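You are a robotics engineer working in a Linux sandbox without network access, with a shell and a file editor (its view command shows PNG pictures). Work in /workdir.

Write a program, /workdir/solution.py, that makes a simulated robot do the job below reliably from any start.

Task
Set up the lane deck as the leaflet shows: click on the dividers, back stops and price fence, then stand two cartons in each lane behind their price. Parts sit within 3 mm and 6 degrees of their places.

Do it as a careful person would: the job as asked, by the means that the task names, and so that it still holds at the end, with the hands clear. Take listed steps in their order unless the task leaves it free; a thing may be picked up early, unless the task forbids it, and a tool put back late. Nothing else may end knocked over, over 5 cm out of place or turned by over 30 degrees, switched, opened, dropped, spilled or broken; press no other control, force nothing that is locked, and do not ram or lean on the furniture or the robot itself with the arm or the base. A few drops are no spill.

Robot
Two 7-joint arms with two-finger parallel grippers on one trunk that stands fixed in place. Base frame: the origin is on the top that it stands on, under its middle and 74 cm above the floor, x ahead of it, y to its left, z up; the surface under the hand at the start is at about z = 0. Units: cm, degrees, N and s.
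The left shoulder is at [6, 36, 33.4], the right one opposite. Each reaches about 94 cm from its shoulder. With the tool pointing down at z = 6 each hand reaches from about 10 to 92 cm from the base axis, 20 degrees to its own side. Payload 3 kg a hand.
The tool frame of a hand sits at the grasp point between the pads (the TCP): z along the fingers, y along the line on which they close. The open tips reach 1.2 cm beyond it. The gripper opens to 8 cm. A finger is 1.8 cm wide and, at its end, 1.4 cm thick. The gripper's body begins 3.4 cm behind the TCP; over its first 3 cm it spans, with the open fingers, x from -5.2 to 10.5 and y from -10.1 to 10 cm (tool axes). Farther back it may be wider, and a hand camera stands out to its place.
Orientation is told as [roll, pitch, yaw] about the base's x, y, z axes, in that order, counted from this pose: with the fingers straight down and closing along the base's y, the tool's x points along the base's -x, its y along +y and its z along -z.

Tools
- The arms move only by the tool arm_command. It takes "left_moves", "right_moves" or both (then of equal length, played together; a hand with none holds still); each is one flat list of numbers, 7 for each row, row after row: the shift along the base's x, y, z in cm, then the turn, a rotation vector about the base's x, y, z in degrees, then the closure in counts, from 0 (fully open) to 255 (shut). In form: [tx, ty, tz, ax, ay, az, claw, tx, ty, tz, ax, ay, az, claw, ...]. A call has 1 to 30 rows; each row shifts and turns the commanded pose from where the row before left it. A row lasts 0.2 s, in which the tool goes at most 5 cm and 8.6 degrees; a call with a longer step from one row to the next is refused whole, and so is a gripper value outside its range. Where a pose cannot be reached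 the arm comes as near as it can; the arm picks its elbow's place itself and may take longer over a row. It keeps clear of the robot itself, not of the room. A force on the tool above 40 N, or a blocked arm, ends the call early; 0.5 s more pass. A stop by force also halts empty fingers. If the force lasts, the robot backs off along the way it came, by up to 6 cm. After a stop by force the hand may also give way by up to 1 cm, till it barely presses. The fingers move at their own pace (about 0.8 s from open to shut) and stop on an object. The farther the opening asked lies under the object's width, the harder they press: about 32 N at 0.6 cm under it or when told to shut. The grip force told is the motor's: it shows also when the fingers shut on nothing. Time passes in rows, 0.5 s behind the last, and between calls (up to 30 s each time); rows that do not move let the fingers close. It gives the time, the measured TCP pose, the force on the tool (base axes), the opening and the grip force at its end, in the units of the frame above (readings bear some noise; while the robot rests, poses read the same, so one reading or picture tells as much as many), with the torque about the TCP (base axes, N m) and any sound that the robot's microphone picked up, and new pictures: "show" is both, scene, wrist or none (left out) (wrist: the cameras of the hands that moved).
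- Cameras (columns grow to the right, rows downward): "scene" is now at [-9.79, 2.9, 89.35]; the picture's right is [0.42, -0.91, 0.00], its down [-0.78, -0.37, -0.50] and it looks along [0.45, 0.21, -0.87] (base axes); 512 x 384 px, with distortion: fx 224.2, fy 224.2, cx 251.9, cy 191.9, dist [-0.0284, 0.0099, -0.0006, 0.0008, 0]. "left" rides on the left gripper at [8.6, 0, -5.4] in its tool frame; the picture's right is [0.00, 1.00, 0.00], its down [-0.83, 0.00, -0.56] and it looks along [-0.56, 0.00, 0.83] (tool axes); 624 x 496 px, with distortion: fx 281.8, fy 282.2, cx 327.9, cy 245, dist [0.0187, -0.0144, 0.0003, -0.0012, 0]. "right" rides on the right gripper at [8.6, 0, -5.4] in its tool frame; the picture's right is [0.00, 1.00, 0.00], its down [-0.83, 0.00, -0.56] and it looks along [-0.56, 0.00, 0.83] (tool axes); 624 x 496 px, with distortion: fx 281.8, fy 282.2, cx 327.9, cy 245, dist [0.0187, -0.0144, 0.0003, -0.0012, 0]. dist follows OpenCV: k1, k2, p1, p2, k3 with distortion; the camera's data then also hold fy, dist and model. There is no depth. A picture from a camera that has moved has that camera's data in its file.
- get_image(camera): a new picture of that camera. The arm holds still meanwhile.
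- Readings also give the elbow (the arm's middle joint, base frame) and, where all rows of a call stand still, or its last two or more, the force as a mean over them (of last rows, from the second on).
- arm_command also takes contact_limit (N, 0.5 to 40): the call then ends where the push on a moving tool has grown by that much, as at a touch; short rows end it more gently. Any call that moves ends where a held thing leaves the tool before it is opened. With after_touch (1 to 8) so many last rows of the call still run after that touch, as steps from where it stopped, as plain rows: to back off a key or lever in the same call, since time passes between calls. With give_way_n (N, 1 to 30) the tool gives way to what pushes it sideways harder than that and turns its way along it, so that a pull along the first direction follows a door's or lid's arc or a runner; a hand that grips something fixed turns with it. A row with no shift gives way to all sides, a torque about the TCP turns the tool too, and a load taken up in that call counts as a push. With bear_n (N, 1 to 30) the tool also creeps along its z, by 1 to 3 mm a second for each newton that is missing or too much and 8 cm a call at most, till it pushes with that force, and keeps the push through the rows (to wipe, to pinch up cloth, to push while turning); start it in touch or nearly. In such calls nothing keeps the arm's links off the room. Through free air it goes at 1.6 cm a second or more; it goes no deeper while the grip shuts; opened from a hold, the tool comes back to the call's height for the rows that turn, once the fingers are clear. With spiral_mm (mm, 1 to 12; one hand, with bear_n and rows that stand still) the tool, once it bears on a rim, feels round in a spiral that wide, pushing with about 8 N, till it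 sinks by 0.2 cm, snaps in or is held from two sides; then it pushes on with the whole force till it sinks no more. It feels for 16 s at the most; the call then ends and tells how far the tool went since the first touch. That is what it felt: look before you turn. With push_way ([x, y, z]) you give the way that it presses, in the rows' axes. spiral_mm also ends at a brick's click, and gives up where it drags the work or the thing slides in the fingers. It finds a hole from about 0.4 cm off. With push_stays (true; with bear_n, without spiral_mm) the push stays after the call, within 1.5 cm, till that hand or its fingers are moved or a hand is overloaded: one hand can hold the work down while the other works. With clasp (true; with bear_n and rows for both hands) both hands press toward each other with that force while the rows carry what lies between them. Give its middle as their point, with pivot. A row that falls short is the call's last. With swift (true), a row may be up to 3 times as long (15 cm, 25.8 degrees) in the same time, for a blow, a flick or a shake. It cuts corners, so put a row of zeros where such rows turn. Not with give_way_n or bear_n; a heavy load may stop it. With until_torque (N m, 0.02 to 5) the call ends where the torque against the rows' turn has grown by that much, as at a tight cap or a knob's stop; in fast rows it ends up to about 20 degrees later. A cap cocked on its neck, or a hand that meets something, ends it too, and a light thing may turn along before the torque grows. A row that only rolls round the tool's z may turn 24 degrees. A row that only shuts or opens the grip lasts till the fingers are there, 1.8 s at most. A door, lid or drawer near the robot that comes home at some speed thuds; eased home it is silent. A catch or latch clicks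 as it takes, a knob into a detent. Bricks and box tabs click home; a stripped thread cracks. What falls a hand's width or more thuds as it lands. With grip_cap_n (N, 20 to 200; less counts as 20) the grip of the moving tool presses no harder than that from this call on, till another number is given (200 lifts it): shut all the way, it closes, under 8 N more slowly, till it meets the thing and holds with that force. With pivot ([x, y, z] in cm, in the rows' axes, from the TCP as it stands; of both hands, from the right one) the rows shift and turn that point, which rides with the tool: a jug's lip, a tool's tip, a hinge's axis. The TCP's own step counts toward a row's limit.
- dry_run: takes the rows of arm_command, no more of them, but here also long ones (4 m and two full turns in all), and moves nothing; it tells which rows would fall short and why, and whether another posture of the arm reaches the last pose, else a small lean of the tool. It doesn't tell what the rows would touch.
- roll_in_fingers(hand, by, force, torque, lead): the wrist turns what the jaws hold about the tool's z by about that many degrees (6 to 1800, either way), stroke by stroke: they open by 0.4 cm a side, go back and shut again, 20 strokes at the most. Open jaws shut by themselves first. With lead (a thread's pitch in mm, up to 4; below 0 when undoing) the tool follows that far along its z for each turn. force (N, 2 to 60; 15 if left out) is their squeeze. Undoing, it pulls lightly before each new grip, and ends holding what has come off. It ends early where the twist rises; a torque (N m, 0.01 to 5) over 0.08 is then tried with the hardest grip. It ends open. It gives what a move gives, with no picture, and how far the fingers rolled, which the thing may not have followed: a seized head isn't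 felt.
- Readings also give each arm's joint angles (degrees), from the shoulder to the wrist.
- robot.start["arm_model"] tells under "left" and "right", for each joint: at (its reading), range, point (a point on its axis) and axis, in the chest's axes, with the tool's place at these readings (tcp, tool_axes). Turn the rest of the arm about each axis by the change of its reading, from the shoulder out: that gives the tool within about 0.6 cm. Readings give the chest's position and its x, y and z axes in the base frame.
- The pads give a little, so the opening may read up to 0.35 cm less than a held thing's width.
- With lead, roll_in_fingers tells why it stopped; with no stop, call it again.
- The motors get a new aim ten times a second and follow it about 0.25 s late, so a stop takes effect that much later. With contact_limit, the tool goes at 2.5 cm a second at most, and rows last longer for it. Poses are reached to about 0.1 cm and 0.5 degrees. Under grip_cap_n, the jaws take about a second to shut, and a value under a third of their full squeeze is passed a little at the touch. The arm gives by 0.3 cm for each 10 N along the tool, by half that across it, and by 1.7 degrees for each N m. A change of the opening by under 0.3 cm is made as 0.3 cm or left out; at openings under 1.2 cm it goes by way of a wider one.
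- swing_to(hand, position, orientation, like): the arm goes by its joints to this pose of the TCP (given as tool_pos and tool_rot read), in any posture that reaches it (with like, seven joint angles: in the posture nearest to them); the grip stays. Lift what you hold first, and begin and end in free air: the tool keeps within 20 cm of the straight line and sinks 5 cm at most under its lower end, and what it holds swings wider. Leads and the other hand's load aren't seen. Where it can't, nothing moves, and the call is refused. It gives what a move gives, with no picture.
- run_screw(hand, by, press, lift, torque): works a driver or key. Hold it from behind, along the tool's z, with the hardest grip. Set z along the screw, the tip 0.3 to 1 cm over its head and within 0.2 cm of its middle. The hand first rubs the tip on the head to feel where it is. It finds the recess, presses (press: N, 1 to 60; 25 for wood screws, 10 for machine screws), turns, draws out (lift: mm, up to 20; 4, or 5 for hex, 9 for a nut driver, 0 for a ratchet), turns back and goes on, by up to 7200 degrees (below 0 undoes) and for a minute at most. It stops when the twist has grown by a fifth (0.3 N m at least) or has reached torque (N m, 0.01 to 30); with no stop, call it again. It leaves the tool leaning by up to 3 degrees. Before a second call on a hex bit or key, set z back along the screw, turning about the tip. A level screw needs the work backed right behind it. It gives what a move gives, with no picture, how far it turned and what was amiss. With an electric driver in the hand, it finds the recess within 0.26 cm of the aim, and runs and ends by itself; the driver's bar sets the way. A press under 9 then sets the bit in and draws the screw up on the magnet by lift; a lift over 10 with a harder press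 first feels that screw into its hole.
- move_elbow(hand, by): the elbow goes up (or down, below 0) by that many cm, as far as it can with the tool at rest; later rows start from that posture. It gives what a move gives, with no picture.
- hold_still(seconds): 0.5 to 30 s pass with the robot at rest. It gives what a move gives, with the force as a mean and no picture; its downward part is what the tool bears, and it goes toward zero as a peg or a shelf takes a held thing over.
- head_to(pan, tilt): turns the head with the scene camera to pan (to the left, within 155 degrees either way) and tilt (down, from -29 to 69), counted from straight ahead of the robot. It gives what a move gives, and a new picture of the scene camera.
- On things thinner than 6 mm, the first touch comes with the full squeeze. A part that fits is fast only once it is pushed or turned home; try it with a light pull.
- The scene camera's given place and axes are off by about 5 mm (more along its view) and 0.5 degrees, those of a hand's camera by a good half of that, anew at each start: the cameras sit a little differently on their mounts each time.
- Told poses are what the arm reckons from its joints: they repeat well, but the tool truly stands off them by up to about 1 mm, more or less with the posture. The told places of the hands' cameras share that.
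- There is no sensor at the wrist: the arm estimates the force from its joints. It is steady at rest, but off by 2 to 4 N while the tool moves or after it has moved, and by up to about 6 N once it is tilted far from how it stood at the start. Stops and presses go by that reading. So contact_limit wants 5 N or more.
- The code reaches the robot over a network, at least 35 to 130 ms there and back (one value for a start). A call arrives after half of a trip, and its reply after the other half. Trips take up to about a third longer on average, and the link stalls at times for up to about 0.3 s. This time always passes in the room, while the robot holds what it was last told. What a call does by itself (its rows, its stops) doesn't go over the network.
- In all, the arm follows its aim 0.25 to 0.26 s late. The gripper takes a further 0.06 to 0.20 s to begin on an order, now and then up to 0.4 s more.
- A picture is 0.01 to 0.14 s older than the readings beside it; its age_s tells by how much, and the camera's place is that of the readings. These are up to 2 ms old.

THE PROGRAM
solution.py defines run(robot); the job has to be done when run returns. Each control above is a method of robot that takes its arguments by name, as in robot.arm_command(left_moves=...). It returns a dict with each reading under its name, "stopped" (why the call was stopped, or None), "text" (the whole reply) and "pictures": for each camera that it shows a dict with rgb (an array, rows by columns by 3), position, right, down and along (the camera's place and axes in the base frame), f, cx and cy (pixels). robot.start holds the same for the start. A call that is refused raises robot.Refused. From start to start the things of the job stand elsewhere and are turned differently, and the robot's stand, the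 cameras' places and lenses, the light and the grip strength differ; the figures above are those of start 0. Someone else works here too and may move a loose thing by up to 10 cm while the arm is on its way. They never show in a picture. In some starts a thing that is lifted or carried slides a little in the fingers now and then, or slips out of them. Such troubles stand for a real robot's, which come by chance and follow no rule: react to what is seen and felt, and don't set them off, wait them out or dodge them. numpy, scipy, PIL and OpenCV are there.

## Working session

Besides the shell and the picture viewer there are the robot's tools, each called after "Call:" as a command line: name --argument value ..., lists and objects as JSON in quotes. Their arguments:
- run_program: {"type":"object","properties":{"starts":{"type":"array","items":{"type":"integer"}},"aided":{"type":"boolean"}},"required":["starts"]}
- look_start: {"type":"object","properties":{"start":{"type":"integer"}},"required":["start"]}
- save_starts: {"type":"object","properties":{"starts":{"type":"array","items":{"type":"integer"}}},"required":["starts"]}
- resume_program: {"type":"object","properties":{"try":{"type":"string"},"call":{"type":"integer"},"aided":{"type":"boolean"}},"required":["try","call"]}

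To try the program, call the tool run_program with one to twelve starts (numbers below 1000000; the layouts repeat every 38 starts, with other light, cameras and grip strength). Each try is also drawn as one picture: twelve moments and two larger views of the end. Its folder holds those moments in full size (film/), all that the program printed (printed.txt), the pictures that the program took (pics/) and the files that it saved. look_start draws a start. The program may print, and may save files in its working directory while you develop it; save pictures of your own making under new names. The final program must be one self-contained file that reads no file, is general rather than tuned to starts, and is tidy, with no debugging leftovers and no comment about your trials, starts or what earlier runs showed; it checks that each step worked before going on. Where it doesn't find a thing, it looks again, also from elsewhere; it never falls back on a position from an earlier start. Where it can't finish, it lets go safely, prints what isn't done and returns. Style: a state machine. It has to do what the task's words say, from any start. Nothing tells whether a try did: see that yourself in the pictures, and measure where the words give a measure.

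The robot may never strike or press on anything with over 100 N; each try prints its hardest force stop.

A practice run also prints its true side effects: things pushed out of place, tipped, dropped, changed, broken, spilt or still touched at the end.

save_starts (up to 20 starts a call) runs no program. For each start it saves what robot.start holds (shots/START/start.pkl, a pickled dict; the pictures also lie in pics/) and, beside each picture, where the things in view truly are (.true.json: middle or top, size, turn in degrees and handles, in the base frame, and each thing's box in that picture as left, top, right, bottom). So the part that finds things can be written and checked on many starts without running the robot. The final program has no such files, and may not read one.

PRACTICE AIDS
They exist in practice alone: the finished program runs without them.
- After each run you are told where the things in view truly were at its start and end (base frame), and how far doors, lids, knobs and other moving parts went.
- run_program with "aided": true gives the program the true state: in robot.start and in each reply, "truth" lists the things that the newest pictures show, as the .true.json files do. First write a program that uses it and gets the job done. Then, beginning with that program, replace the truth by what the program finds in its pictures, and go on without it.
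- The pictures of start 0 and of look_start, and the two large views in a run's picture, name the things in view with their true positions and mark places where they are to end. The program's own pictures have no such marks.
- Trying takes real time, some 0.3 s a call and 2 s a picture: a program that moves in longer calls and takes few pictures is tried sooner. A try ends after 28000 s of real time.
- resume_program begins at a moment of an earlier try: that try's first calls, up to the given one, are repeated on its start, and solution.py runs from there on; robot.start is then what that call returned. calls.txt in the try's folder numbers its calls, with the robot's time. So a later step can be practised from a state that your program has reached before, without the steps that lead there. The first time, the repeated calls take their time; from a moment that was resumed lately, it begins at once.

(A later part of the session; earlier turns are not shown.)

```bash
cd /workdir && cat src/c_sight.py
```

```text
# ---------------------------------------------------------------------------------------- seeing the parts

RED, PURPLE, TEAL, ORANGE, PALE, DARK, YELLOW, GROUND, DECK_BLUE = range(9)
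# How each colour shows beside the table's: its share, and the means, spreads and correlations of its three tones.
PAINTS = [
    (RED, 0.42, (-0.77, -0.748, -0.429), (0.32, 0.448, 0.245), (0.69, 0.62, 0.94)),
    (RED, 0.18, (-0.27, -0.617, -0.587), (0.33, 0.391, 0.278), (0.89, 0.85, 0.98)),
    (PURPLE, 0.36, (-0.46, 0.346, -0.423), (0.42, 0.106, 0.174), (-0.10, 0.58, -0.78)),
    (PURPLE, 0.14, (-0.66, 0.543, -0.724), (0.35, 0.099, 0.174), (0.08, -0.25, -0.78)),
    (PURPLE, 0.11, (-0.38, 0.121, -0.102), (0.24, 0.058, 0.075), (0.11, -0.12, -0.59)),
    (TEAL, 0.43, (-0.77, 0.733, 0.257), (0.35, 0.400, 0.159), (-0.38, -0.43, 0.96)),
    (TEAL, 0.17, (-0.18, 1.120, 0.363), (0.25, 0.444, 0.200), (-0.77, -0.78, 0.98)),
    (ORANGE, 0.41, (-0.63, -1.389, 0.116), (0.34, 0.388, 0.126), (0.40, 0.25, -0.69)),
    (ORANGE, 0.19, (-0.19, -0.246, -0.052), (0.44, 0.278, 0.035), (0.11, -0.63, -0.21)),
    (PALE, 1.41, (-0.02, 0.169, -0.029), (0.20, 0.037, 0.013), (0.03, -0.40, -0.42)),
    (PALE, 0.09, (-0.57, 0.176, -0.014), (0.30, 0.080, 0.020), (-0.24, -0.36, -0.08)),
    (PALE, 1.00, (0.00, 0.207, -0.034), (0.23, 0.025, 0.012), (-0.25, -0.52, -0.19)),
    (PALE, 0.30, (-0.53, 0.238, -0.014), (0.23, 0.045, 0.016), (-0.28, -0.41, -0.02)),
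    (DARK, 0.58, (-1.67, 0.061, 0.010), (0.38, 0.066, 0.024), (-0.23, 0.03, -0.45)),
    (DARK, 0.29, (-1.31, 0.261, -0.030), (0.38, 0.057, 0.020), (0.03, -0.10, -0.38)),
    (DARK, 0.13, (-2.13, 0.175, -0.008), (0.39, 0.120, 0.048), (0.22, -0.06, -0.18)),
    (YELLOW, 0.40, (-0.39, -1.442, 0.746), (0.29, 0.592, 0.291), (0.55, -0.54, -0.98)),
    (GROUND, 2.79, (0.02, 0.013, -0.007), (0.16, 0.025, 0.012), (0.42, -0.39, -0.50)),
    (GROUND, 0.18, (-0.54, -0.052, 0.018), (0.26, 0.041, 0.019), (0.35, -0.50, -0.46)),
    (GROUND, 0.03, (-0.96, -0.065, 0.011), (0.43, 0.097, 0.025), (0.33, -0.44, -0.19)),
    (DECK_BLUE, 1.25, (-0.38, 0.455, -0.015), (0.16, 0.083, 0.021), (-0.74, -0.69, 0.78)),
    (DECK_BLUE, 0.90, (-0.88, 0.558, -0.010), (0.26, 0.068, 0.019), (-0.07, -0.15, 0.38)),
    (DECK_BLUE, 0.20, (0.00, 0.300, -0.040), (0.22, 0.050, 0.018), (-0.85, -0.60, 0.50)),
    (DECK_BLUE, 0.25, (-1.20, 0.340, 0.008), (0.30, 0.186, 0.028), (0.28, -0.19, -0.59))]
ON_TABLE = np.array([1.0, 1.0, 0.002, 0.02, 0.02, 10.0])
ANYHOW = np.array([1.0, 1.0, 1.0, 15.0, 15.0, 15.0])
# The stages of a fit: how far from an edge its match may lie, and whether plain edges count, not only colour classes.
COARSE, FINE = ((0.6, False), (0.4, False), (0.25, False)), ((0.15, True), (0.1, True), (0.1, True))


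def ramp(values, none, full):
    return np.clip((values - none) / (full - none), 0, 1)


def table_colour(views, deck):
    """The colour that the table has for one camera, taken round the deck."""
    points = moved(deck, grid(np.r_[-16:-10, 9:18], np.arange(-20, 20), [0]).reshape(-1, 3))
    return np.median(np.concatenate([sample(view.rgb, pixels)[sample(view.free, pixels) > 0.9]
                                     for view in views for pixels in [view.project(points)]]), axis=0)


def tones(image):
    """Lightness, blue against red, and green against both."""
    red, green, blue = cv2.split(np.log(image))
    return cv2.merge([np.log(image.mean(-1)), blue - red, green - (red + blue) / 2])


def classify(view, table, deck):
    """Gives the view its maps of the tones, relative to the table, and of the colour classes."""
    relative = np.float32(view.rgb / table)
    view.tones, smooth = tones(blur(relative, 0.6) + 0.15), tones(blur(relative, 0.8) + 0.04)
    odds = np.zeros((9, *view.free.shape), np.float32)
    for colour, share, mean, spread, (a, b, c) in PAINTS:
        whiten = inverse(np.linalg.cholesky(np.array([[1, a, b], [a, 1, c], [b, c, 1]]) * np.outer(spread, spread)))
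        distance = cv2.transform(cv2.transform(smooth, np.c_[whiten, -whiten @ mean]) ** 2, np.ones((1, 3)))
        odds[colour] += share * np.linalg.det(whiten) * np.exp(-np.minimum(distance, 80) / 2)
    on_deck = np.zeros_like(view.free)
    view.fill(on_deck, moved(deck @ DECK_BOX, CUBE), 1)
    odds[GROUND] = odds[GROUND] * (1 - 0.95 * cv2.erode(on_deck, np.ones((7, 7))))
    odds[GROUND] += odds[DECK_BLUE] * (0.05 + 0.95 * cv2.dilate(on_deck, np.ones((7, 7))))
    classes = odds[:DECK_BLUE] / (odds[:DECK_BLUE].sum(0) + 0.003) * ramp(np.float32(view.rgb.max(-1)), 254, 248)
    # Print on a carton counts as the colour round it. Blur widens strong colours by a pixel, and narrows dark ones.
    classes[:PALE] = [cv2.erode(cv2.dilate(blur(one, 0.7), np.ones((5, 5))), np.ones((7, 7))) for one in classes[:PALE]]
    classes[PALE:] *= 1 - classes[:PALE].max(0)
    dark = cv2.dilate(classes[DARK], np.ones((3, 3))) * (1 - classes[:PALE].max(0))
    classes[PALE:] *= np.minimum(1, (1 - dark) / (1.001 - classes[DARK]))
    classes[DARK] = dark
    view.classes = cv2.merge(list(np.uint8(255 * classes.clip(0, 1))))


class Kind:
    """What parts of one sort look like and how they may lie."""

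    def __init__(self, name, shape, colour, tips, reversible, count):
        self.name, self.shape, self.colour, self.reversible, self.count = name, shape, colour, reversible, count
        self.rests = [self.resting(spin(*tip)) for tip in [(0, 0, 0), *tips]]
        self.paint = np.full(len(shape.faces), colour)
        self.rounding = 0.055 if colour < PALE else 0.03 if colour == DARK else 0.0
        self.own = np.float32(np.arange(8) == colour)
        if colour < PALE:
            self.own[PALE] = 0.6
        if colour == YELLOW:
            self.own[:PALE] = 0.6
            _, y, z = shape.faces[:, 0].T
            for lane, middle in enumerate(LANE_Y):
                self.paint[(shape.faces[:, 1, 0] < -0.9) & (np.abs(y - middle) < 3.3) & (np.abs(z - 1.7) < 1.2)] = lane
        self.shows = np.float32(self.own > 0)

    def resting(self, tip):
        """The pose, with this turn, in which the part lies on the level 0 with its middle over the origin."""
        return shift(*-moved(tip, self.shape.middle)[:2], -moved(tip, self.shape.corners)[:, 2].min()) @ tip

    def twins(self, frame):
        """The poses that look and serve the same as this one."""
        return [frame, frame @ spin(z=180)] if self.reversible else [frame]

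    def laid_down(self, frame):
        """The pose at rest on the table that is nearest to this one."""
        rests = [twin for rest in self.rests for twin in self.twins(rest)]
        rest = max(rests, key=lambda rest: rest[2, :3] @ frame[2, :3])
        turn = frame[:3, :3] @ rest[:3, :3].T
        yaw = math.degrees(math.atan2(turn[1, 0] - turn[0, 1], turn[0, 0] + turn[1, 1]))
        return shift(*moved(frame, self.shape.middle)[:2]) @ spin(z=yaw) @ rest


DIVIDER = Kind('divider', DIVIDER_SHAPE, PALE, [(102, 0, 0)], True, 5)
STOP = Kind('back stop', STOP_SHAPE, DARK, [(0, -90, 0), (90, 0, 0), (-90, 0, 0), (0, 115, 0)], False, 4)
FENCE = Kind('price fence', FENCE_SHAPE, YELLOW, [(0, -90, 0), (0, 117, 0)], False, 1)
CARTONS = [Kind(f'{name} carton', shape, lane, [(0, 90, 0), (90, 0, 0), (180, 0, 0)], True, 2)
           for lane, ((name, _, _), shape) in enumerate(zip(LANES, CARTON_SHAPES))]
KINDS = [*CARTONS, STOP, FENCE, DIVIDER]
LEAFLET = Kind('leaflet', Shape(prism([(0, 0), (19.3, 0), (9.65, 26.5)], 21)), PALE, [], False, 1)
LEAFLET.shape.boxes = np.array([spin(y=20) @ box(-0.35, 9, -21.6, 21.6, -3, 28.8), box(9, 20, -21.6, 21.6, 0, 27)])
LEAFLET.shows[:] = 1
DECK = Kind('deck', Shape(moved(DECK_BOX, CUBE)), GROUND, [], False, 1)
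ARM_FOOT = Kind("arm's foot", Shape(block(-16, 8.3, 9, 14)), PALE, [], False, 2)
ARM_FOOT.shape.boxes = np.array([box(-15.5, 4.5, -9.5, 9.5, 0, 4), box(-15, 7.2, -5.5, 5.5, 0, 14),
                                 box(-15, 5, -7.5, 7.5, 0, 14), box(-6, 6, -6, 6, 0, 70)])
HEAD_POLE = Kind("head's pole", Shape(block(-6, 6, 6, 2), block(-3.5, 3.5, 3.5, 85)), DARK, [], False, 1)


class Thing:
    """One part, with its pose and, once it has been put there, its place."""

    def __init__(self, kind, frame):
        self.kind, self.frame, self.place, self.sure = kind, frame, None, True

    @property
    def middle(self):
        return moved(self.frame, self.kind.shape.middle)

    @property
    def boxes(self):
        return self.frame @ self.kind.shape.boxes

    @property
    def lowest(self):
        return moved(self.frame, self.kind.shape.corners)[:, 2].min()

    @property
    def upright(self):
        return self.frame[2, 2] > 0.9995

    @property
    def in_lane(self):
        return self.kind in CARTONS and self.upright and abs(self.lowest - DECK_TOP) < 0.3

    def is_at(self, frame, distance, angle):
        return any(np.less(apart(twin, frame), (distance, angle)).all() for twin in self.kind.twins(self.frame))

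    def overlaps(self, others, share=0.04):
        """Whether more than this share of the thing would lie inside one of the others."""
        inner = moved(self.frame, self.kind.shape.faces[:, 0] - 0.12 * self.kind.shape.faces[:, 1])
        near = [other for other in others
                if np.linalg.norm(self.middle - other.middle) < self.kind.shape.radius + other.kind.shape.radius]
        depths = [other.kind.shape.depth(moved(inverse(other.frame), inner)) for other in near]
        return any((depth > 0.25 * (other.kind is DECK)).mean() > share for other, depth in zip(near, depths))


def in_sight(view, points, things):
    """Which of the points the view shows, hidden by neither the hand nor the things."""
    seen = sample(view.free, view.project(points)) > 0.9
    rays = points - view.eye
    for thing in things:
        offset = thing.middle - view.eye
        near = seen & (np.linalg.norm(np.cross(unit(rays), offset), axis=1) < thing.kind.shape.radius)
        if near.any():
            seen[near] = thing.kind.shape.hit(thing.frame, view.eye, rays[near]) > 0.998
    return seen


def visible_edges(thing, view, others):
    """Points on the thing's edges that the view shows, the normals there, and which border on another colour."""
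    edges = thing.kind.shape.edges @ thing.frame[:3, :3].T
    edges[:, 0] += thing.frame[:3, 3]
    facing = ((view.eye - edges[:, :1]) * edges[:, 2:]).sum(-1) > 0
    keep = facing.any(1)
    keep[keep] = in_sight(view, edges[keep, 0], [thing, *others])
    points, along, first, second = edges[keep].transpose(1, 0, 2)
    pixels = view.project(points)
    normals = unit(view.project(points + 0.05 * along) - pixels)[:, ::-1] * (1, -1)
    outward = view.project(points + 0.05 * (first + second)) - pixels
    normals *= np.where((outward * normals).sum(1) < 0, -1, 1)[:, None]
    beyond = view.rays(pixels + 1.2 * normals)
    outline = np.isinf(thing.kind.shape.hit(thing.frame, view.eye, beyond)) & ~facing[keep].all(1)
    alike = [other for other in others if other.kind.colour == thing.kind.colour]
    outline[outline] = in_sight(view, view.eye + 200 * view.rays(pixels + 4 * normals)[outline], alike)
    return points - thing.kind.rounding * (first + second), normals, outline


def match_edges(thing, view, others, reach, fine):
    """Looks across each edge for the change of colour class or, if fine, of colour."""
    points, normals, outline = visible_edges(thing, view, others)
    if not fine:
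        points, normals = points[outline], normals[outline]
    pixels = view.project(points)
    span = max(2.0, reach * view.focal[0] / np.linalg.norm(thing.middle - view.eye))
    offsets = np.arange(-math.ceil(span) - 2, math.ceil(span) + 2.1, 0.5)
    across = pixels[:, None] + offsets[:, None] * normals[:, None]
    if fine:
        sideways = 1.2 * normals[:, None, ::-1] * (1, -1)
        tones = sum(sample(view.tones, across + side * sideways) for side in (-1, 0, 1)) / 3
        change = np.linalg.norm(tones[:, 2:] - tones[:, :-2], axis=-1) / 0.05
    else:
        own = view.colours(across) @ thing.kind.own
        change = (own[:, :-2] - own[:, 2:]) / 0.2
    change *= sample(view.free, across[:, 1:-1]) > 0.9
    before, peak, after = change[:, :-2], change[:, 1:-1], change[:, 2:]
    offsets = offsets[2:-2]
    liked = np.sqrt(np.maximum(peak, 0)) * ((peak > before) & (peak >= after)) * np.exp(-(offsets / span) ** 2)
    at = np.arange(len(points)), liked.argmax(1)
    exact = offsets[at[1]] + 0.25 * (after - before)[at] / np.maximum((2 * peak - before - after)[at], 1e-6)
    weights = ramp(peak[at], 0.3, 1.5) * (liked[at] > 0)
    return points, normals, np.clip(exact, -span - 1, span + 1), weights, span


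def align(things, views, others, spread, basis, stages):
    """The move that brings the things' edges onto those in the views; spread is its freedom in the basis' axes."""
    step, offset = np.zeros(6), np.eye(4)
    for reach, fine in stages if views else ():
        fitted, rows = [Thing(thing.kind, offset @ thing.frame) for thing in things], []
        for view, thing in itertools.product(views, fitted):
            rest = others + [other for other in fitted if other is not thing]
            points, normals, misses, weights, span = match_edges(thing, view, rest, reach, fine)
            local = moved(inverse(basis), points)
            pixels = view.project(points)
            slopes = [((view.project(moved(basis @ stepped(small), local)) - pixels) * normals).sum(1) * 100
                      for small in np.eye(6) / 100]
            rows.append((np.transpose(slopes), misses, weights, np.full(len(misses), 0.6 if fine else span / 3)))
        slopes, misses, weights, scales = map(np.concatenate, zip(*rows))
        change = np.zeros(6)
        for loosened in (3, 2, 1, 1):
            trust = weights / (1 + ((misses - slopes @ change) / scales / loosened) ** 2) / (3 * scales) ** 2
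            change = np.linalg.solve(slopes.T * trust @ slopes + np.diag(spread ** -2),
                                     slopes.T * trust @ misses - step / spread ** 2)
        step += change
        offset = basis @ stepped(step) @ inverse(basis)
    return offset


def refine(thing, views, others, spread=ON_TABLE, basis=None, stages=COARSE + FINE):
    """The thing moved so that its edges fall on those in the views."""
    basis = shift(*thing.middle) if basis is None else basis
    return Thing(thing.kind, align([thing], views, others, spread, basis, stages) @ thing.frame)


def agreement(thing, views, others):
    """How well the views bear the thing out (1 at best), and how much of it they show (1: a whole view)."""
    kind, total, shown = thing.kind, 0.0, 0.0
    points, normals = moved(thing.frame, kind.shape.faces[:, 0]), kind.shape.faces[:, 1] @ thing.frame[:3, :3].T
    for view in views:
        area = (unit(view.eye - points) * normals).sum(1)
        seen = area > 0
        seen[seen] = in_sight(view, points[seen], [thing, *others])
        if seen.sum() < 10:
            continue
        classes = view.colours(view.project(points[seen]))
< truncated lines 265-315 >
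...met(fit, views, others) for fit in fits]
    return fits[np.argmax(scores)] if max(scores) > 0.5 else None


def render(view, things):
    """For each pixel, the depth at which it meets one of the things, and the colours that it may then have."""
    depth, expected = np.full(view.free.shape, 999, np.float32), np.zeros((*view.free.shape, 8), np.float32)
    for thing in things:
        outline = np.zeros_like(depth)
        view.fill(outline, moved(thing.frame, thing.kind.shape.corners), 1)
        rows, columns = np.nonzero(outline)
        hits = thing.kind.shape.hit(thing.frame, view.eye, view.rays(np.c_[columns, rows]))
        nearer = hits < depth[rows, columns]
        depth[rows[nearer], columns[nearer]], expected[rows[nearer], columns[nearer]] = hits[nearer], thing.kind.shows
    expected[..., GROUND] = 1
    return cv2.erode(depth, np.ones((3, 3))), cv2.dilate(expected, np.ones((5, 5)))


class Volume:
    """For each cell over a piece of the table, its colours in the views: new ones, and those of what is behind."""

    CELL, HEIGHT = 0.4, 12

    def __init__(self, views, deck, low, high, known):
        self.frame = deck @ shift(*low, self.CELL / 2)
        counts = np.int32(np.r_[np.subtract(high, low), self.HEIGHT] / self.CELL)
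        self.new, self.behind = np.zeros((2, *counts, 8), np.uint16)
        for view in views:
            depth, expected = render(view, known)
            maps = [np.uint8(view.classes * view.free[..., None] * share) for share in (1 - expected, expected)]
            for layer in range(counts[2]):
                cells = moved(self.frame, grid(*map(np.arange, counts[:2]), [layer])[:, :, 0] * self.CELL)
                pixels = view.project(cells)
                pixels[(cells - view.eye) @ view.frame[:3, 2] > sample(depth, pixels)] = -9
                for total, colours in zip((self.new, self.behind), maps):
                    total[:, :, layer] += sample(colours, pixels)

    def filled(self, kind, colours):
        """How well each cell fits a part of the kind: 1 where all views give it these colours, down to -2."""
        against = np.einsum('...c,c', self.behind, 1 - kind.shows, dtype=np.float32)
        in_favour = np.einsum('...c,c', self.new, colours, dtype=np.float32)
        return (in_favour - 2 * against) / (self.new.sum(-1, np.float32) + against + 128)


class Search:
    """Finds the parts of one kind, beyond the known things, in a volume."""

    def __init__(self, kind, volume, views, known):
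        self.kind, self.volume, self.views, self.known = kind, volume, views, known
        self.cells = np.argwhere(volume.filled(kind, np.float32(np.arange(8) == kind.colour)) > 0.2)
        self.pad = math.ceil((kind.shape.radius + 1) / volume.CELL) + 4
        self.fill = np.pad(volume.filled(kind, kind.own), ((self.pad,) * 2, (self.pad,) * 2, (1, 12)))
        self.fill[..., 0] = -1
        self.strides = np.array(self.fill.strides) // self.fill.itemsize
        faces = kind.shape.faces[np.linspace(0, len(kind.shape.faces) - 1, 70).astype(int)]
        self.probes = np.array([faces[:, 0] + depth * faces[:, 1] for depth in (-0.12, 0.9)]).reshape(-1, 3)

    def indices(self, frames):
        """Where in the flattened volume the probes fall, for poses in the volume's frame."""
        points = self.probes @ frames[..., :3, :3].swapaxes(-1, -2) + frames[..., None, :3, 3]
        cells = np.round(points / self.volume.CELL)
        return np.clip(np.int32(cells) + (self.pad, self.pad, 1), 0, np.subtract(self.fill.shape, 1)) @ self.strides

    def score(self, indices):
        """How well a pose fills cells of the part's colour and leaves those round it free."""
        inner, outer = np.split(self.fill.ravel()[indices], 2, axis=-1)
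        return inner.mean(-1) - 0.8 * np.maximum(outer, 0).mean(-1)

    def rest_poses(self, level):
        """The best poses at rest on a level, as (score, pose in the volume's frame)."""
        columns = np.zeros(self.volume.new.shape[:2], np.uint8)
        columns[tuple(self.cells[:, :2].T)] = 1
        columns, found = np.argwhere(cv2.dilate(columns, np.ones((7, 7)))), []
        for rest in self.kind.rests[:3 if self.kind in CARTONS else None]:
            half_turn = self.kind in CARTONS or self.kind.reversible and rest[2, 2] > 0.5
            for yaw in np.arange(0, 180 if half_turn else 360, min(10, 28 / self.kind.shape.radius)):
                frame = shift(z=level - self.volume.CELL / 2) @ spin(z=yaw) @ rest
                scores = self.score((columns @ self.strides[:2])[:, None] + self.indices(frame))
                for _ in range(self.kind.count + 1):
                    at = scores.argmax()
                    found.append((scores[at], shift(*columns[at] * self.volume.CELL) @ frame))
                    scores[np.abs(columns - columns[at]).max(1) < 5] = -9
        return sorted(found, key=lambda guess: -guess[0])

    def drop_clouds(self):
        """Empties the tall columns of cells that only look pale because the room behind them is."""
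        clouds = cv2.dilate(self.fill[..., -19:-12].min(-1), np.ones((7, 7))) > 0.4
        kept = ~clouds[tuple(self.cells[:, :2].T + self.pad)]
        if self.kind.colour == PALE and kept.any():
            self.fill[clouds], self.cells = np.minimum(self.fill[clouds], 0), self.cells[kept]

    def tumbled_poses(self):
        """The best poses at any tilt, reached by small steps from level and from random ones."""
        random, shape = np.random.default_rng(0), self.kind.shape
        frames = np.tile(np.eye(4), (6000, 1, 1))
        frames[:, :3, :3] = Rotation.from_quat(random.normal(size=(len(frames), 4))).as_matrix()
        frames[:, :3, 3] = random.choice(self.cells, len(frames)) * self.volume.CELL - frames[:, :3, :3] @ shape.middle
        frames = np.array([*frames[np.argsort(-self.score(self.indices(frames)))[:120]],
                           *(frame for level in (0, 1.4, 3, 5.4) for _, frame in self.rest_poses(level)[:20])])
        squares = shape.faces[:, 0].var(0)
        for stride in np.geomspace(1, 0.15, 14):
            steps = np.tile(np.eye(4), (len(frames), 20, 1, 1))
            turns = random.normal(size=(len(frames) * 19, 3)) * 0.6 * stride / np.sqrt(squares.sum() - squares)
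            steps[:, 1:, :3, :3] = Rotation.from_rotvec(turns).as_matrix().reshape(-1, 19, 3, 3)
            steps[:, 1:, :3, 3] = random.normal(size=(len(frames), 19, 3)) * 0.6 * stride
            tried = (frames @ shift(*shape.middle))[:, None] @ steps @ shift(*-shape.middle)
            scores = self.score(self.indices(tried))
            frames = tried[np.arange(len(frames)), scores.argmax(1)]
        return sorted(zip(scores.max(1), frames), key=lambda guess: -guess[0])

    def fits(self, poses, count, spread):
        """So many different ones of the poses fitted to the views, as (agreement, thing)."""
        guesses = []
        for score, frame in poses:
            guess = Thing(self.kind, self.volume.frame @ frame)
            if score < 0.05 or len(guesses) == count:
                break
            taken = [one.frame for other in guesses for one in (other, upended(other))]
            if not any(guess.is_at(other, 1.5, 25) for other in taken) and not guess.overlaps(self.known, 0.2):
                guesses.append(guess)
        return [self.fit(guess, spread) for guess in guesses]

    def fit(self, guess, spread):
        """The guess fitted to the views, and its score; pale and dark parts need edges, as the room is so too."""
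        near = best_views(guess, self.views)
        guess = refine(guess, near, self.known, spread)
        score, shown = agreement(guess, near, self.known)
        if self.kind.colour in (PALE, DARK) and score > 0.4:
            score *= ramp(edges_met(guess, near, self.known), 0.12, 0.42)
        return score * min(1.0, shown / 0.6), guess

    def best(self, fits, wanted, least):
        """The best of the fits that leave room for each other."""
        found = []
        for score, guess in sorted(fits, key=lambda fit: -fit[0]):
            if len(found) < wanted and score > least and not guess.overlaps(self.known + found):
                guess.sure = score > 0.7
                found.append(guess)
        for thing in found:
            others = self.known + [other for other in found if other is not thing]
            thing.frame = right_way_up(thing, self.views, others).frame
        return found

    def find(self, wanted, likely=()):
        """Up to so many parts: in likely poses, at rest on the table or, failing that, anyhow."""
        if not len(self.cells):
            return []
        level = self.fits(self.rest_poses(0), 4 * wanted + 6, ON_TABLE)
        level += [self.fit(Thing(self.kind, frame), ON_TABLE) for frame in likely]
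        sure = self.best(level, wanted, 0.8)
        if len(sure) == wanted:
            return sure
        tilted = [self.fit(guess, ANYHOW) for score, guess in level if score > 0.4]
        self.drop_clouds()
        tilted += self.fits(self.tumbled_poses(), 4 * wanted + 10, ANYHOW)
        propped = []
        for score, guess in tilted:
            laid = self.kind.laid_down(guess.frame)
            if guess.is_at(laid, 0.4, 8) and not any(other.is_at(laid, 0.4, 4) for _, other in level):
                level.append(self.fit(Thing(self.kind, laid), ON_TABLE))
            if guess.lowest > -0.35 and not guess.is_at(laid, 0.3, 4):
                propped.append((score - (0.06 if self.supported(guess) else 0.35), guess))
        return self.best(level + propped, wanted, 0.45)

    def supported(self, thing):
        bearers = [other.boxes for other in self.known if other.kind not in (ARM_FOOT, HEAD_POLE)]
        return thing.lowest < 0.3 or clearance([thing.boxes], np.concatenate(bearers))[0] < 0.3


def upended(thing):
    """A carton with its ends exchanged; any other part as it is."""
    middle = shift(*thing.kind.shape.middle)
    return Thing(thing.kind, thing.frame @ middle @ spin(x=180) @ inverse(middle)) if thing.kind in CARTONS else thing


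def right_way_up(thing, views, others):
    """The thing, or the same upended if the bar codes, which lie low on a carton's narrow sides, say so."""
    if thing.kind not in CARTONS:
        return thing
    thing = max(thing, upended(thing), key=lambda one: one.frame[2, 2])
    votes = 0.0
    for view, side in itertools.product(views, (1, -1)):
        heights = np.array((0.3, 0.5, 1.5, 1.7)) * thing.kind.shape.middle[2]
        patches = grid((-0.8, 0, 0.8), [side * (CARTON_WIDTH / 2 + 0.01)], heights)
        points = moved(thing.frame, patches.reshape(-1, 3))
        facing = side * unit(view.eye - points.mean(0)) @ thing.frame[:3, 1]
        if facing > 0.25 and in_sight(view, points, others).all():
            hues = sample(view.tones, view.project(points))[:, 1:] - (0.08, 0)
            chroma = np.linalg.norm(hues, axis=1).reshape(3, 2, 2).mean((0, 2))
            votes += facing * (chroma[1] - chroma[0]) / chroma.sum()
    return upended(thing) if votes < -0.3 * thing.frame[2, 2] else thing


def find_leaflet(views, deck):
    """The pose of the middle of the leaflet's front foot: a pale strip with bare table before and beside it."""
    cell = 0.5
    points = grid(np.arange(10, 42, cell), np.arange(-46, 46, cell), [0])[:, :, 0]
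    ground = [sample(view.classes[..., GROUND] * view.free / 255, view.project(moved(deck, points))) for view in views]
    covered = 1 - np.sort(ground, axis=0)[-2]
    patch = grid(np.arange(-9, 9.1, cell), np.arange(-26, 26.1, cell), [0])[:, :, 0]
    best, found = 0.5, None
    for yaw in range(-20, 21):
        x, y, _ = moved(spin(z=-yaw), patch).transpose(2, 0, 1)
        strip, around = (x > 0) & (np.abs(y) < 21), (np.abs(x) < 2.5) & (np.abs(y) < 23.5)
        weights = (strip & around) / (strip & around).sum() - (~strip & around) / (~strip & around).sum()
        match = cv2.matchTemplate(covered, np.float32(weights), cv2.TM_CCORR)
        at = np.unravel_index(match.argmax(), match.shape)
        if match[at] > best:
            best, found = match[at], deck @ shift(*points[at[0] + len(x) // 2, at[1] + x.shape[1] // 2]) @ spin(z=yaw)
    return found


def find_clutter(views, deck, things):
    """Boxes over what stands to the right of the parts: the room through which no view shows the table."""
    xs, ys = np.arange(-28, 40, 4), np.arange(-46, -70, -1)
    points = moved(deck, grid(np.arange(-30, 38), ys, [7])[:, :, 0])
    ground, seen = np.zeros((2,) + points.shape[:2], bool)
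    for view in views:
        shown = in_sight(view, points.reshape(-1, 3), things).reshape(seen.shape)
        ground |= shown & (view.colours(view.project(points))[..., GROUND] > 0.6)
        seen |= shown
    filled = cv2.erode(np.uint8(seen & ~ground), np.ones((2, 2))).reshape(len(xs), 4, -1).any(1)
    filled[:, -1] = True
    return [deck @ box(x - 2, x + 2, -130, ys[row.argmax()] + 1, 0, 28 if x > 12 else 20) for x, row in zip(xs, filled)]


def deck_offset(view, fixed, others):
    """The small move that brings the deck and the parts clicked on it to where this view shows them."""
    spread = np.array([0.15, 0.15, 0.05, 0.1, 0.1, 0.2])
    return align(fixed, [view], others, spread, shift(*view.eye), ((0.25, True), *FINE))


def in_hand(thing, views, others, tool, tool_at_lift):
    """The held thing where the views show it, or None; it may have sunk between the pads, or swung."""
    downs = [unit(tool[:3, :3] @ (-one[2, :3] * (1, 0, 1) + 0.01 * Z)) for one in (tool_at_lift, tool)]
    basis = pose(tool[:3, 3], np.array([np.cross(tool[:3, 1], downs[1]), tool[:3, 1], downs[1]]).T)
    lever = max(abs(np.cross(thing.middle - tool[:3, 3], down) @ tool[:3, 1]) for down in downs)

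    def guess(slide, swing=0):
        return Thing(thing.kind, shift(*slide) @ basis @ spin(y=swing) @ inverse(basis) @ thing.frame)

    def fitted(start, sink, swing, stages):
        seen = refine(start, views, others, np.array([0.15, 0.1, sink, 0.2, swing, 0.3]), basis, stages)
        distance, angle = apart(inverse(thing.frame) @ basis, inverse(seen.frame) @ basis)
        shown = min(1, agreement(seen, views, others)[1] / 0.25)
        return shown * likeness(seen, views, others) - 0.12 * min(1, distance / 0.6) - 0.15 * min(1, angle / 8), seen

    slides = [sunk * down for down in downs[int(downs[0] @ downs[1] > 0.95):] for sunk in (0.4, 0.8, 1.2, 1.6)]
    fits = [fitted(guess(slide), 0.1 if slide.any() else 0.03, 0.2, stages)
            for slide in [0 * Z, *slides] for stages in (FINE, COARSE + FINE)]
    if lever > 0.7:
        swung = [guess(slide, side * swing) for slide in [0 * Z, *slides] for side in (1, -1)
                 for swing in (3, 6, 10, 15, 21, 28, 36, 45, 55, 66, 78, 90)]
        swung.sort(key=lambda one: -agreement(one, views, others)[0])
        fits += [fitted(one, 0.2, 4, COARSE + FINE) for one in swung[:10]]
    worth, seen = max(fits, key=lambda fit: fit[0])
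    return seen if worth > 1.05 else None
```

```bash
cd /workdir && sed -n 263,317p src/c_sight.py
```

```text
            continue
        classes = view.colours(view.project(points[seen]))
        colour = classes[np.arange(len(classes)), kind.paint[seen]]
        colour = colour + classes[:, PALE] * (0 if kind.colour in (PALE, DARK) else 0.6)
        inside = np.average(np.minimum(colour, 1) - classes[:, GROUND], weights=area[seen])
        rim, outward, outline = visible_edges(thing, view, others)
        pixels, outward = view.project(rim[outline]), 2 * outward[outline]
        drop = (view.colours(pixels - outward) - view.colours(pixels + outward)) @ kind.own
        share = area[seen].sum() / area[area > 0].sum()
        total += share * (inside + (ramp(drop, 0.1, 0.5).mean() if len(drop) else 0)) / 2
        shown += share
    return total / max(shown, 1e-6), shown


def edges_met(thing, views, others):
    """The share of the thing's edges that lie on edges in the views."""
    matches = [match_edges(thing, view, others, 0, True) for view in views]
    return np.concatenate([[0], *(weights * np.exp(-offsets ** 2) for _, _, offsets, weights, _ in matches)]).mean()


def likeness(thing, views, others):
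    """How well the colours and the edges in the views suit the thing (2 at best)."""
    return agreement(thing, views, others)[0] + edges_met(thing, views, others)


def best_views(thing, views, count=5):
    """The nearest views that have the thing in them."""
    corners = moved(thing.frame, thing.kind.shape.corners)
    worth = [sample(view.free, view.project(corners)).mean() ** 2 / np.linalg.norm(view.eye - thing.middle)
             for view in views]
    return [views[at] for at in np.argsort(worth)[::-1][:count] if worth[at] > 0]


def relocate(thing, views, others):
    """The thing where the views bear it out best, at or a little beside its pose, and how well they do."""
    best, worth = thing, -np.inf
    for aside, ahead in ((0, 0), (0, 1.2), (0, -1.2), (1.2, 0), (-1.2, 0), (0, 2.4), (0, -2.4), (2.4, 0), (-2.4, 0)):
        way = unit(thing.frame[:3, np.abs(thing.frame[2, :3]).argmin()] * (1, 1, 0))
        seen = refine(Thing(thing.kind, shift(*ahead * way + aside * np.cross(Z, way)) @ thing.frame), views, others)
        score = agreement(seen, views, others)[0]
        score -= 0.4 * seen.overlaps([other for other in others if other.kind is thing.kind], 0.2)
        if score > worth + 0.04:
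            best, worth = seen, score
        if worth > 0.88:
            break
    return best, worth


def along_lane(thing, views, others):
    """The carton where the views show it, at or a little before or behind its pose, or None."""
    fits = [refine(Thing(thing.kind, thing.frame @ shift(ahead)), views, others, stages=COARSE[1:] + FINE)
            for ahead in (0, 0.45, -0.45)]
    scores = [agreement(fit, views, others)[0] + 0.3 * edges_met(fit, views, others) for fit in fits]
    return fits[np.argmax(scores)] if max(scores) > 0.5 else None
```

```bash
cd /workdir && sed -n 1,300p src/f_job.py
```

```text
# ---------------------------------------------------------------------------------------- the job

CARRYING_PACE = 2.4
MOST_SETBACKS, MOST_MOVES, MOST_STATES = 40, 90, 1000
CLOSE_ENOUGH = 0.25, 4.5
WHOLE_TABLE = (-26, -52), (36, 48)


class Job:
    """The state machine: each state is a method that returns the next state, or None at the end."""

    def __init__(self, robot):
        self.robot, self.readings = robot, dict(robot.start)
        self.arms = [Arm(robot, name, self.readings) for name in ('left', 'right')]
        self.arms[0].partner, self.arms[1].partner = self.arms[::-1]
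        self.room = self.move = None
        self.steps, self.views = [], []
        self.amiss_at, self.inspected, self.doubted = None, [], []
        self.setbacks = self.moves_begun = self.dead_ends = 0

    def run(self):
        state = self.clear_view
        for _ in range(MOST_STATES):
            try:
                state = state()
            except (self.robot.Refused, ValueError) as trouble:
                state = self.setback(f'a step failed: {trouble}', self.recover)
            if state is None or self.setbacks > MOST_SETBACKS + 5:
                break
        self.finish()

    # ---- helpers

    def open_places(self, step):
        return [place for place in step if not any(thing.place is place for thing in self.room.things)]

    def way_to(self, arm, goal, opening, then=()):
        """A way for the empty hand to the goal, from which the arm can go on along more poses, or None."""
        body = hand_boxes(max(opening, arm.opening))
        for margin in (2.9, 1.0):
            path = self.room.route(arm, arm.tool, goal, body, self.room.obstacles(), margin, arm.joints)
            if path and arm.can_follow(path + list(then)):
                return path
        return None

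    def travel(self, arm, goal, opening=FULL_OPENING):
        """Takes the empty hand to the goal."""
        path = self.way_to(arm, goal, opening)
        if path:
            arm.set_opening(opening)
        arrived = bool(path) and arm.follow(path)
        if arrived:
            arm.raise_elbow()
        return arrived

    def untwist(self, arm):
        if not arm.parked and np.abs(arm.drift).max() > 65 and self.travel(arm, arm.ready):
            arm.untwist()

    def park(self, arm):
        if not arm.parked:
            self.untwist(arm)
            if self.travel(arm, arm.rest):
                arm.tuck()
        arm.waiting = not arm.parked

    def park_both(self):
        for arm in sorted(self.arms, key=lambda arm: arm.waiting) * 2:
            self.park(arm)

    def make_ready(self, arm):
        self.park(arm.partner)
        self.untwist(arm)

    def look(self, arm, x, y, distance, pitch=20, yaw=0):
        """A view of a spot given in the deck's frame, or None."""
        self.make_ready(arm)
        for tool in self.room.sights(arm, moved(self.room.deck, (x, y, 1)), distance, pitch, yaw):
            if self.travel(arm, tool):
                return arm.picture(self.room.deck)
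        return None

    def nearer_arm(self, x, y):
        spot = moved(self.room.deck, (x, y, 0))
        return min(self.arms, key=lambda arm: np.linalg.norm(spot - arm.chain.shoulder) + 25 * arm.parked)

    def update(self, views, low, high):
        """Brings the things between low and high up to date with the views, and looks there for those missing."""
        room = self.room
        for thing in list(room.things):
            near, others = best_views(thing, views), room.others(thing)
            score, shown = agreement(thing, near, others)
            spot = moved(inverse(room.deck), thing.middle)[:2]
            if shown < 0.7 or (spot < low).any() or (spot > high).any():
                continue
            if thing.place and thing.kind not in CARTONS and score > 0.2:
                continue
            seen = along_lane(thing, near, others) if thing.in_lane else None
            seen, score = (seen, 1.0) if seen else relocate(thing, near, others)
            tolerance = CLOSE_ENOUGH if thing.in_lane else (0.35, 5)
            if thing.place and score > 0.2 and seen.is_at(thing.place.frame, *tolerance):
                thing.frame = seen.frame if thing.in_lane else thing.frame
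                continue
            if thing.place:
                self.setback(f'the {thing.place.name} is off its place', None)
            thing.frame, thing.place = seen.frame, None
            if score < 0.55:
                room.things.remove(thing)
        if self.missing():
            volume = Volume(views, room.deck, low, high, room.others())
            for kind, count in self.missing().items():
                likely = [place.frame for step in self.steps for place in self.open_places(step) if place.kind is kind]
                room.things += Search(kind, volume, views, room.others()).find(count, likely)
        for place in self.open_places(self.current_step() or []):
            for thing in room.things:
                if place.just_missed_by(thing) and thing.is_at(place.frame, *CLOSE_ENOUGH):
                    thing.place = place

    def current_step(self):
        return next((step for step in self.steps if self.open_places(step)), None)

    def next_place(self):
        places = self.open_places(self.current_step())
        return max(places, key=lambda place: any(map(place.just_missed_by, self.room.things)))

    def missing(self):
        counts = {kind: kind.count - sum(thing.kind is kind for thing in self.room.things) for kind in KINDS}
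        return {kind: count for kind, count in counts.items() if count}

    def setback(self, text, state):
        print(text)
        self.setbacks += 1
        return state

    # ---- states: finding things

    def clear_view(self):
        for arm in self.arms:
            high = raised(arm.tool, max(0, 40 - arm.tool[2, 3]))
            across = arm.chain.sweep(high, arm.rest, arm.joints, arm.chain.solve([arm.rest])[0][0])
            arm.follow(line(arm.tool, high) + across)
            arm.tuck()
        return self.locate_deck

    def locate_deck(self):
        pan, tilt = self.robot.start['head pan, tilt']
        for turn, dip in ((0, 0), (15, -8), (-15, -8), (35, 0), (-35, 0)):
            deck = find_deck(View(self.robot.head_to(pan=pan + turn, tilt=tilt + dip)['pictures']['scene']))
            if deck is not None:
                self.room = Room(self.arms, deck)
                return self.calibrate_cameras
        return self.setback('the deck was not found', None)

    def calibrate_cameras(self):
        """Looks at the studs from several sides with each hand, and on the way at that hand's side of the table."""
        studs, self.views = [], []
        for arm in self.arms[::-1]:
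            arm.mount, arm.table = np.eye(4), None
            close = [self.look(arm, -1, y, distance + 3 * self.setbacks, pitch, yaw)
                     for y, distance, pitch, yaw in ((0, 34, 25, 0), (6, 27, 15, -60), (-6, 27, 15, 60), (0, 25, 5, 0))]
            studs.insert(0, list(filter(None, close)))
            self.views.insert(0, studs[0] + self.survey(arm))
        result = calibrate(studs, self.room.deck)
        if result is None:
            return self.setback('the studs were not made out', self.locate_deck if self.setbacks < 2 else None)
        self.room.deck, mounts = result
        self.steps = leaflet_steps(self.room.deck)
        for arm, mount, views in zip(self.arms, mounts, self.views):
            for view in views:
                view.frame = view.told @ mount
            arm.mount, arm.table = mount, table_colour(views, self.room.deck)
            for view in views:
                classify(view, arm.table, self.room.deck)
        self.views = sum(self.views, [])
        return self.take_stock

    def survey(self, arm):
        spots = [(10, 0, 10), (14, 18, 10), (14, 40, 15), (-5, 46, 30), (-8, 30, 35), (-5, 16, 30)]
        return list(filter(None, [self.look(arm, x, y * arm.side, 38, pitch) for x, y, pitch in spots]))

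    def take_stock(self):
        """Finds the leaflet, the parts and the clutter; with no leaflet seen, the hands stay off the table's back."""
        room, leaflet = self.room, find_leaflet(self.views, self.room.deck)
        room.fixtures = [] if leaflet is None else [Thing(LEAFLET, leaflet)]
        self.update(self.views, *WHOLE_TABLE)
        room.clutter, self.views = find_clutter(self.views, room.deck, room.others()), []
        room.clutter += [] if room.fixtures else [room.deck @ BACK_BOX]
        return self.search_table if self.missing() else self.choose

    def search_near(self):
        """Looks from all sides at the spot at which something went amiss; what was seen only faintly is sought anew."""
        x, y, _ = moved(inverse(self.room.deck), self.amiss_at)
        arm = self.nearer_arm(x, y)
        sides = (34, 30, 0), (28, -5, 90), (28, -5, 10), (28, -5, -70), (28, -5, -150)
        views = list(filter(None, [self.look(arm, min(x, 20), y, distance, pitch, yaw * arm.side)
                                   for distance, pitch, yaw in sides]))
        self.room.things = [thing for thing in self.room.things if thing.sure]
        self.update(views, np.maximum((x - 20, y - 20), WHOLE_TABLE[0]), np.minimum((x + 20, y + 20), WHOLE_TABLE[1]))
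        self.room.unseen, self.amiss_at = [], None
        return self.search_table if self.missing() else self.choose

    def search_table(self):
        self.update([view for arm in self.arms for view in self.survey(arm)], *WHOLE_TABLE)
        for kind, count in self.missing().items():
            self.setback(f'{count} {kind.name} not found', None)
        return self.choose

    def lose(self, text, thing):
        self.amiss_at = thing.middle
        self.room.things.remove(thing)
        self.room.unseen = [shift(*thing.middle[:2]) @ box(-12, 12, -12, 12, 0, 10)]
        return self.setback(f'{thing.kind.name}: {text}', self.search_near)

    def inspect(self):
        """Looks at the deck to see that all that was put there sits at its place."""
        arm = self.nearer_arm(0, 0)
        views = list(filter(None, [self.look(arm, -2, y, 30, pitch) for y, pitch in ((9, 25), (0, 5), (-9, 25))]))
        self.update(views, (-25, -32), (22, 32))
        self.inspected = [thing for thing in self.room.things if thing.place]
        return self.search_table if self.missing() else self.choose

    # ---- states: moving a part

    def choose(self):
        """Picks the next move; what has been set is inspected before each new step and at the end."""
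        self.note_doubts()
        if any(arm.waiting for arm in self.arms):
            self.park_both()
        self.move, step = None, self.current_step()
        unchecked = any(thing.place and thing not in self.inspected for thing in self.room.things)
        if self.setbacks >= MOST_SETBACKS or self.moves_begun >= MOST_MOVES:
            return None
        if self.amiss_at is not None:
            return self.search_near
        if self.doubted:
            return self.inspect if unchecked else self.secure
        if step is None or unchecked and step == self.open_places(step):
            return self.inspect if unchecked else None
        self.move = next(filter(self.feasible, self.room.options(self.next_place(), self.can_end)), None)
        self.moves_begun += 1
        return self.nudge if isinstance(self.move, Nudge) else self.approach if self.move else self.dead_end

    def dead_end(self):
        """Looks round again when no move helps; a carton that is all but at its place is left there."""
        place = self.next_place()
        for thing in self.room.things:
            if place.just_missed_by(thing):
                thing.place, place.frame = place, thing.frame
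                return self.setback(f'the {place.name} may stand a little off: no room to grip it', self.choose)
        self.dead_ends += 1
        return self.setback(f'no way to set the {place.name}', self.search_table if self.dead_ends < 4 else None)

    def note_doubts(self):
        """Doubts the clicked parts near which a hand moved while something was heard to pop off."""
        pops = [part for arm in self.arms for part in arm.pops]
        self.doubted = [thing for thing in self.room.things if thing.place and thing.kind not in CARTONS
                        and (thing in self.doubted or pops and clearance([thing.boxes], pops, far=6)[0] < 6)]
        self.inspected = [thing for thing in self.inspected if not (pops and thing in self.doubted)]
        for arm in self.arms:
            arm.pops = []

    def secure(self):
        """Presses a part that may have come loose down again, with shut fingers on its top edge."""
        thing = self.doubted.pop()
        for move in self.room.pressings(thing):
            self.make_ready(move.arm)
            if self.travel(move.arm, move.grip.backed(move.grasp), 0) and self.close_in(move):
                move.arm.last_sound = None
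                move.arm.press()
                self.let_go(move)
                return self.setback(f'the {thing.place.name} was pressed again', self.choose)
        return self.setback(f'the {thing.place.name} may be loose', self.choose)

    def can_end(self, move):
        self.make_ready(move.arm)
        return bool(self.way_to(move.arm, self.room.hover(move), move.grip.after, [move.goal @ move.hold] * 3))

    def feasible(self, move):
        arm, room = move.arm, self.room
        onward = [move.end] if move.end is not None else \
            room.route(arm, move.grasp, room.hover(move), move.body, room.obstacles(move.thing), 1.0)
        if not onward:
            return False
        self.make_ready(arm)
        ending = onward[-1] if isinstance(move, Push) else move.goal @ move.hold
        then = [move.grasp] * 3 + onward + [ending] * 3
        return bool(self.way_to(arm, move.grip.backed(move.grasp), move.grip.before, then))

    def approach(self):
        """Looks at the part from close by, and brings the fingers beside it."""
        move, room = self.move, self.room
        arm, thing = move.arm, move.thing
        views = []
        if thing.kind is FENCE:
            views = list(filter(None, [self.look(arm, *moved(inverse(room.deck), thing.middle)[:2], 26, 15)]))
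        beside = move.grip.backed(move.grasp), move.grip.before
        if not (self.travel(arm, *beside) or self.travel(arm, arm.ready) and self.travel(arm, *beside)):
            return self.failed_grasp('the hand did not get there')
```

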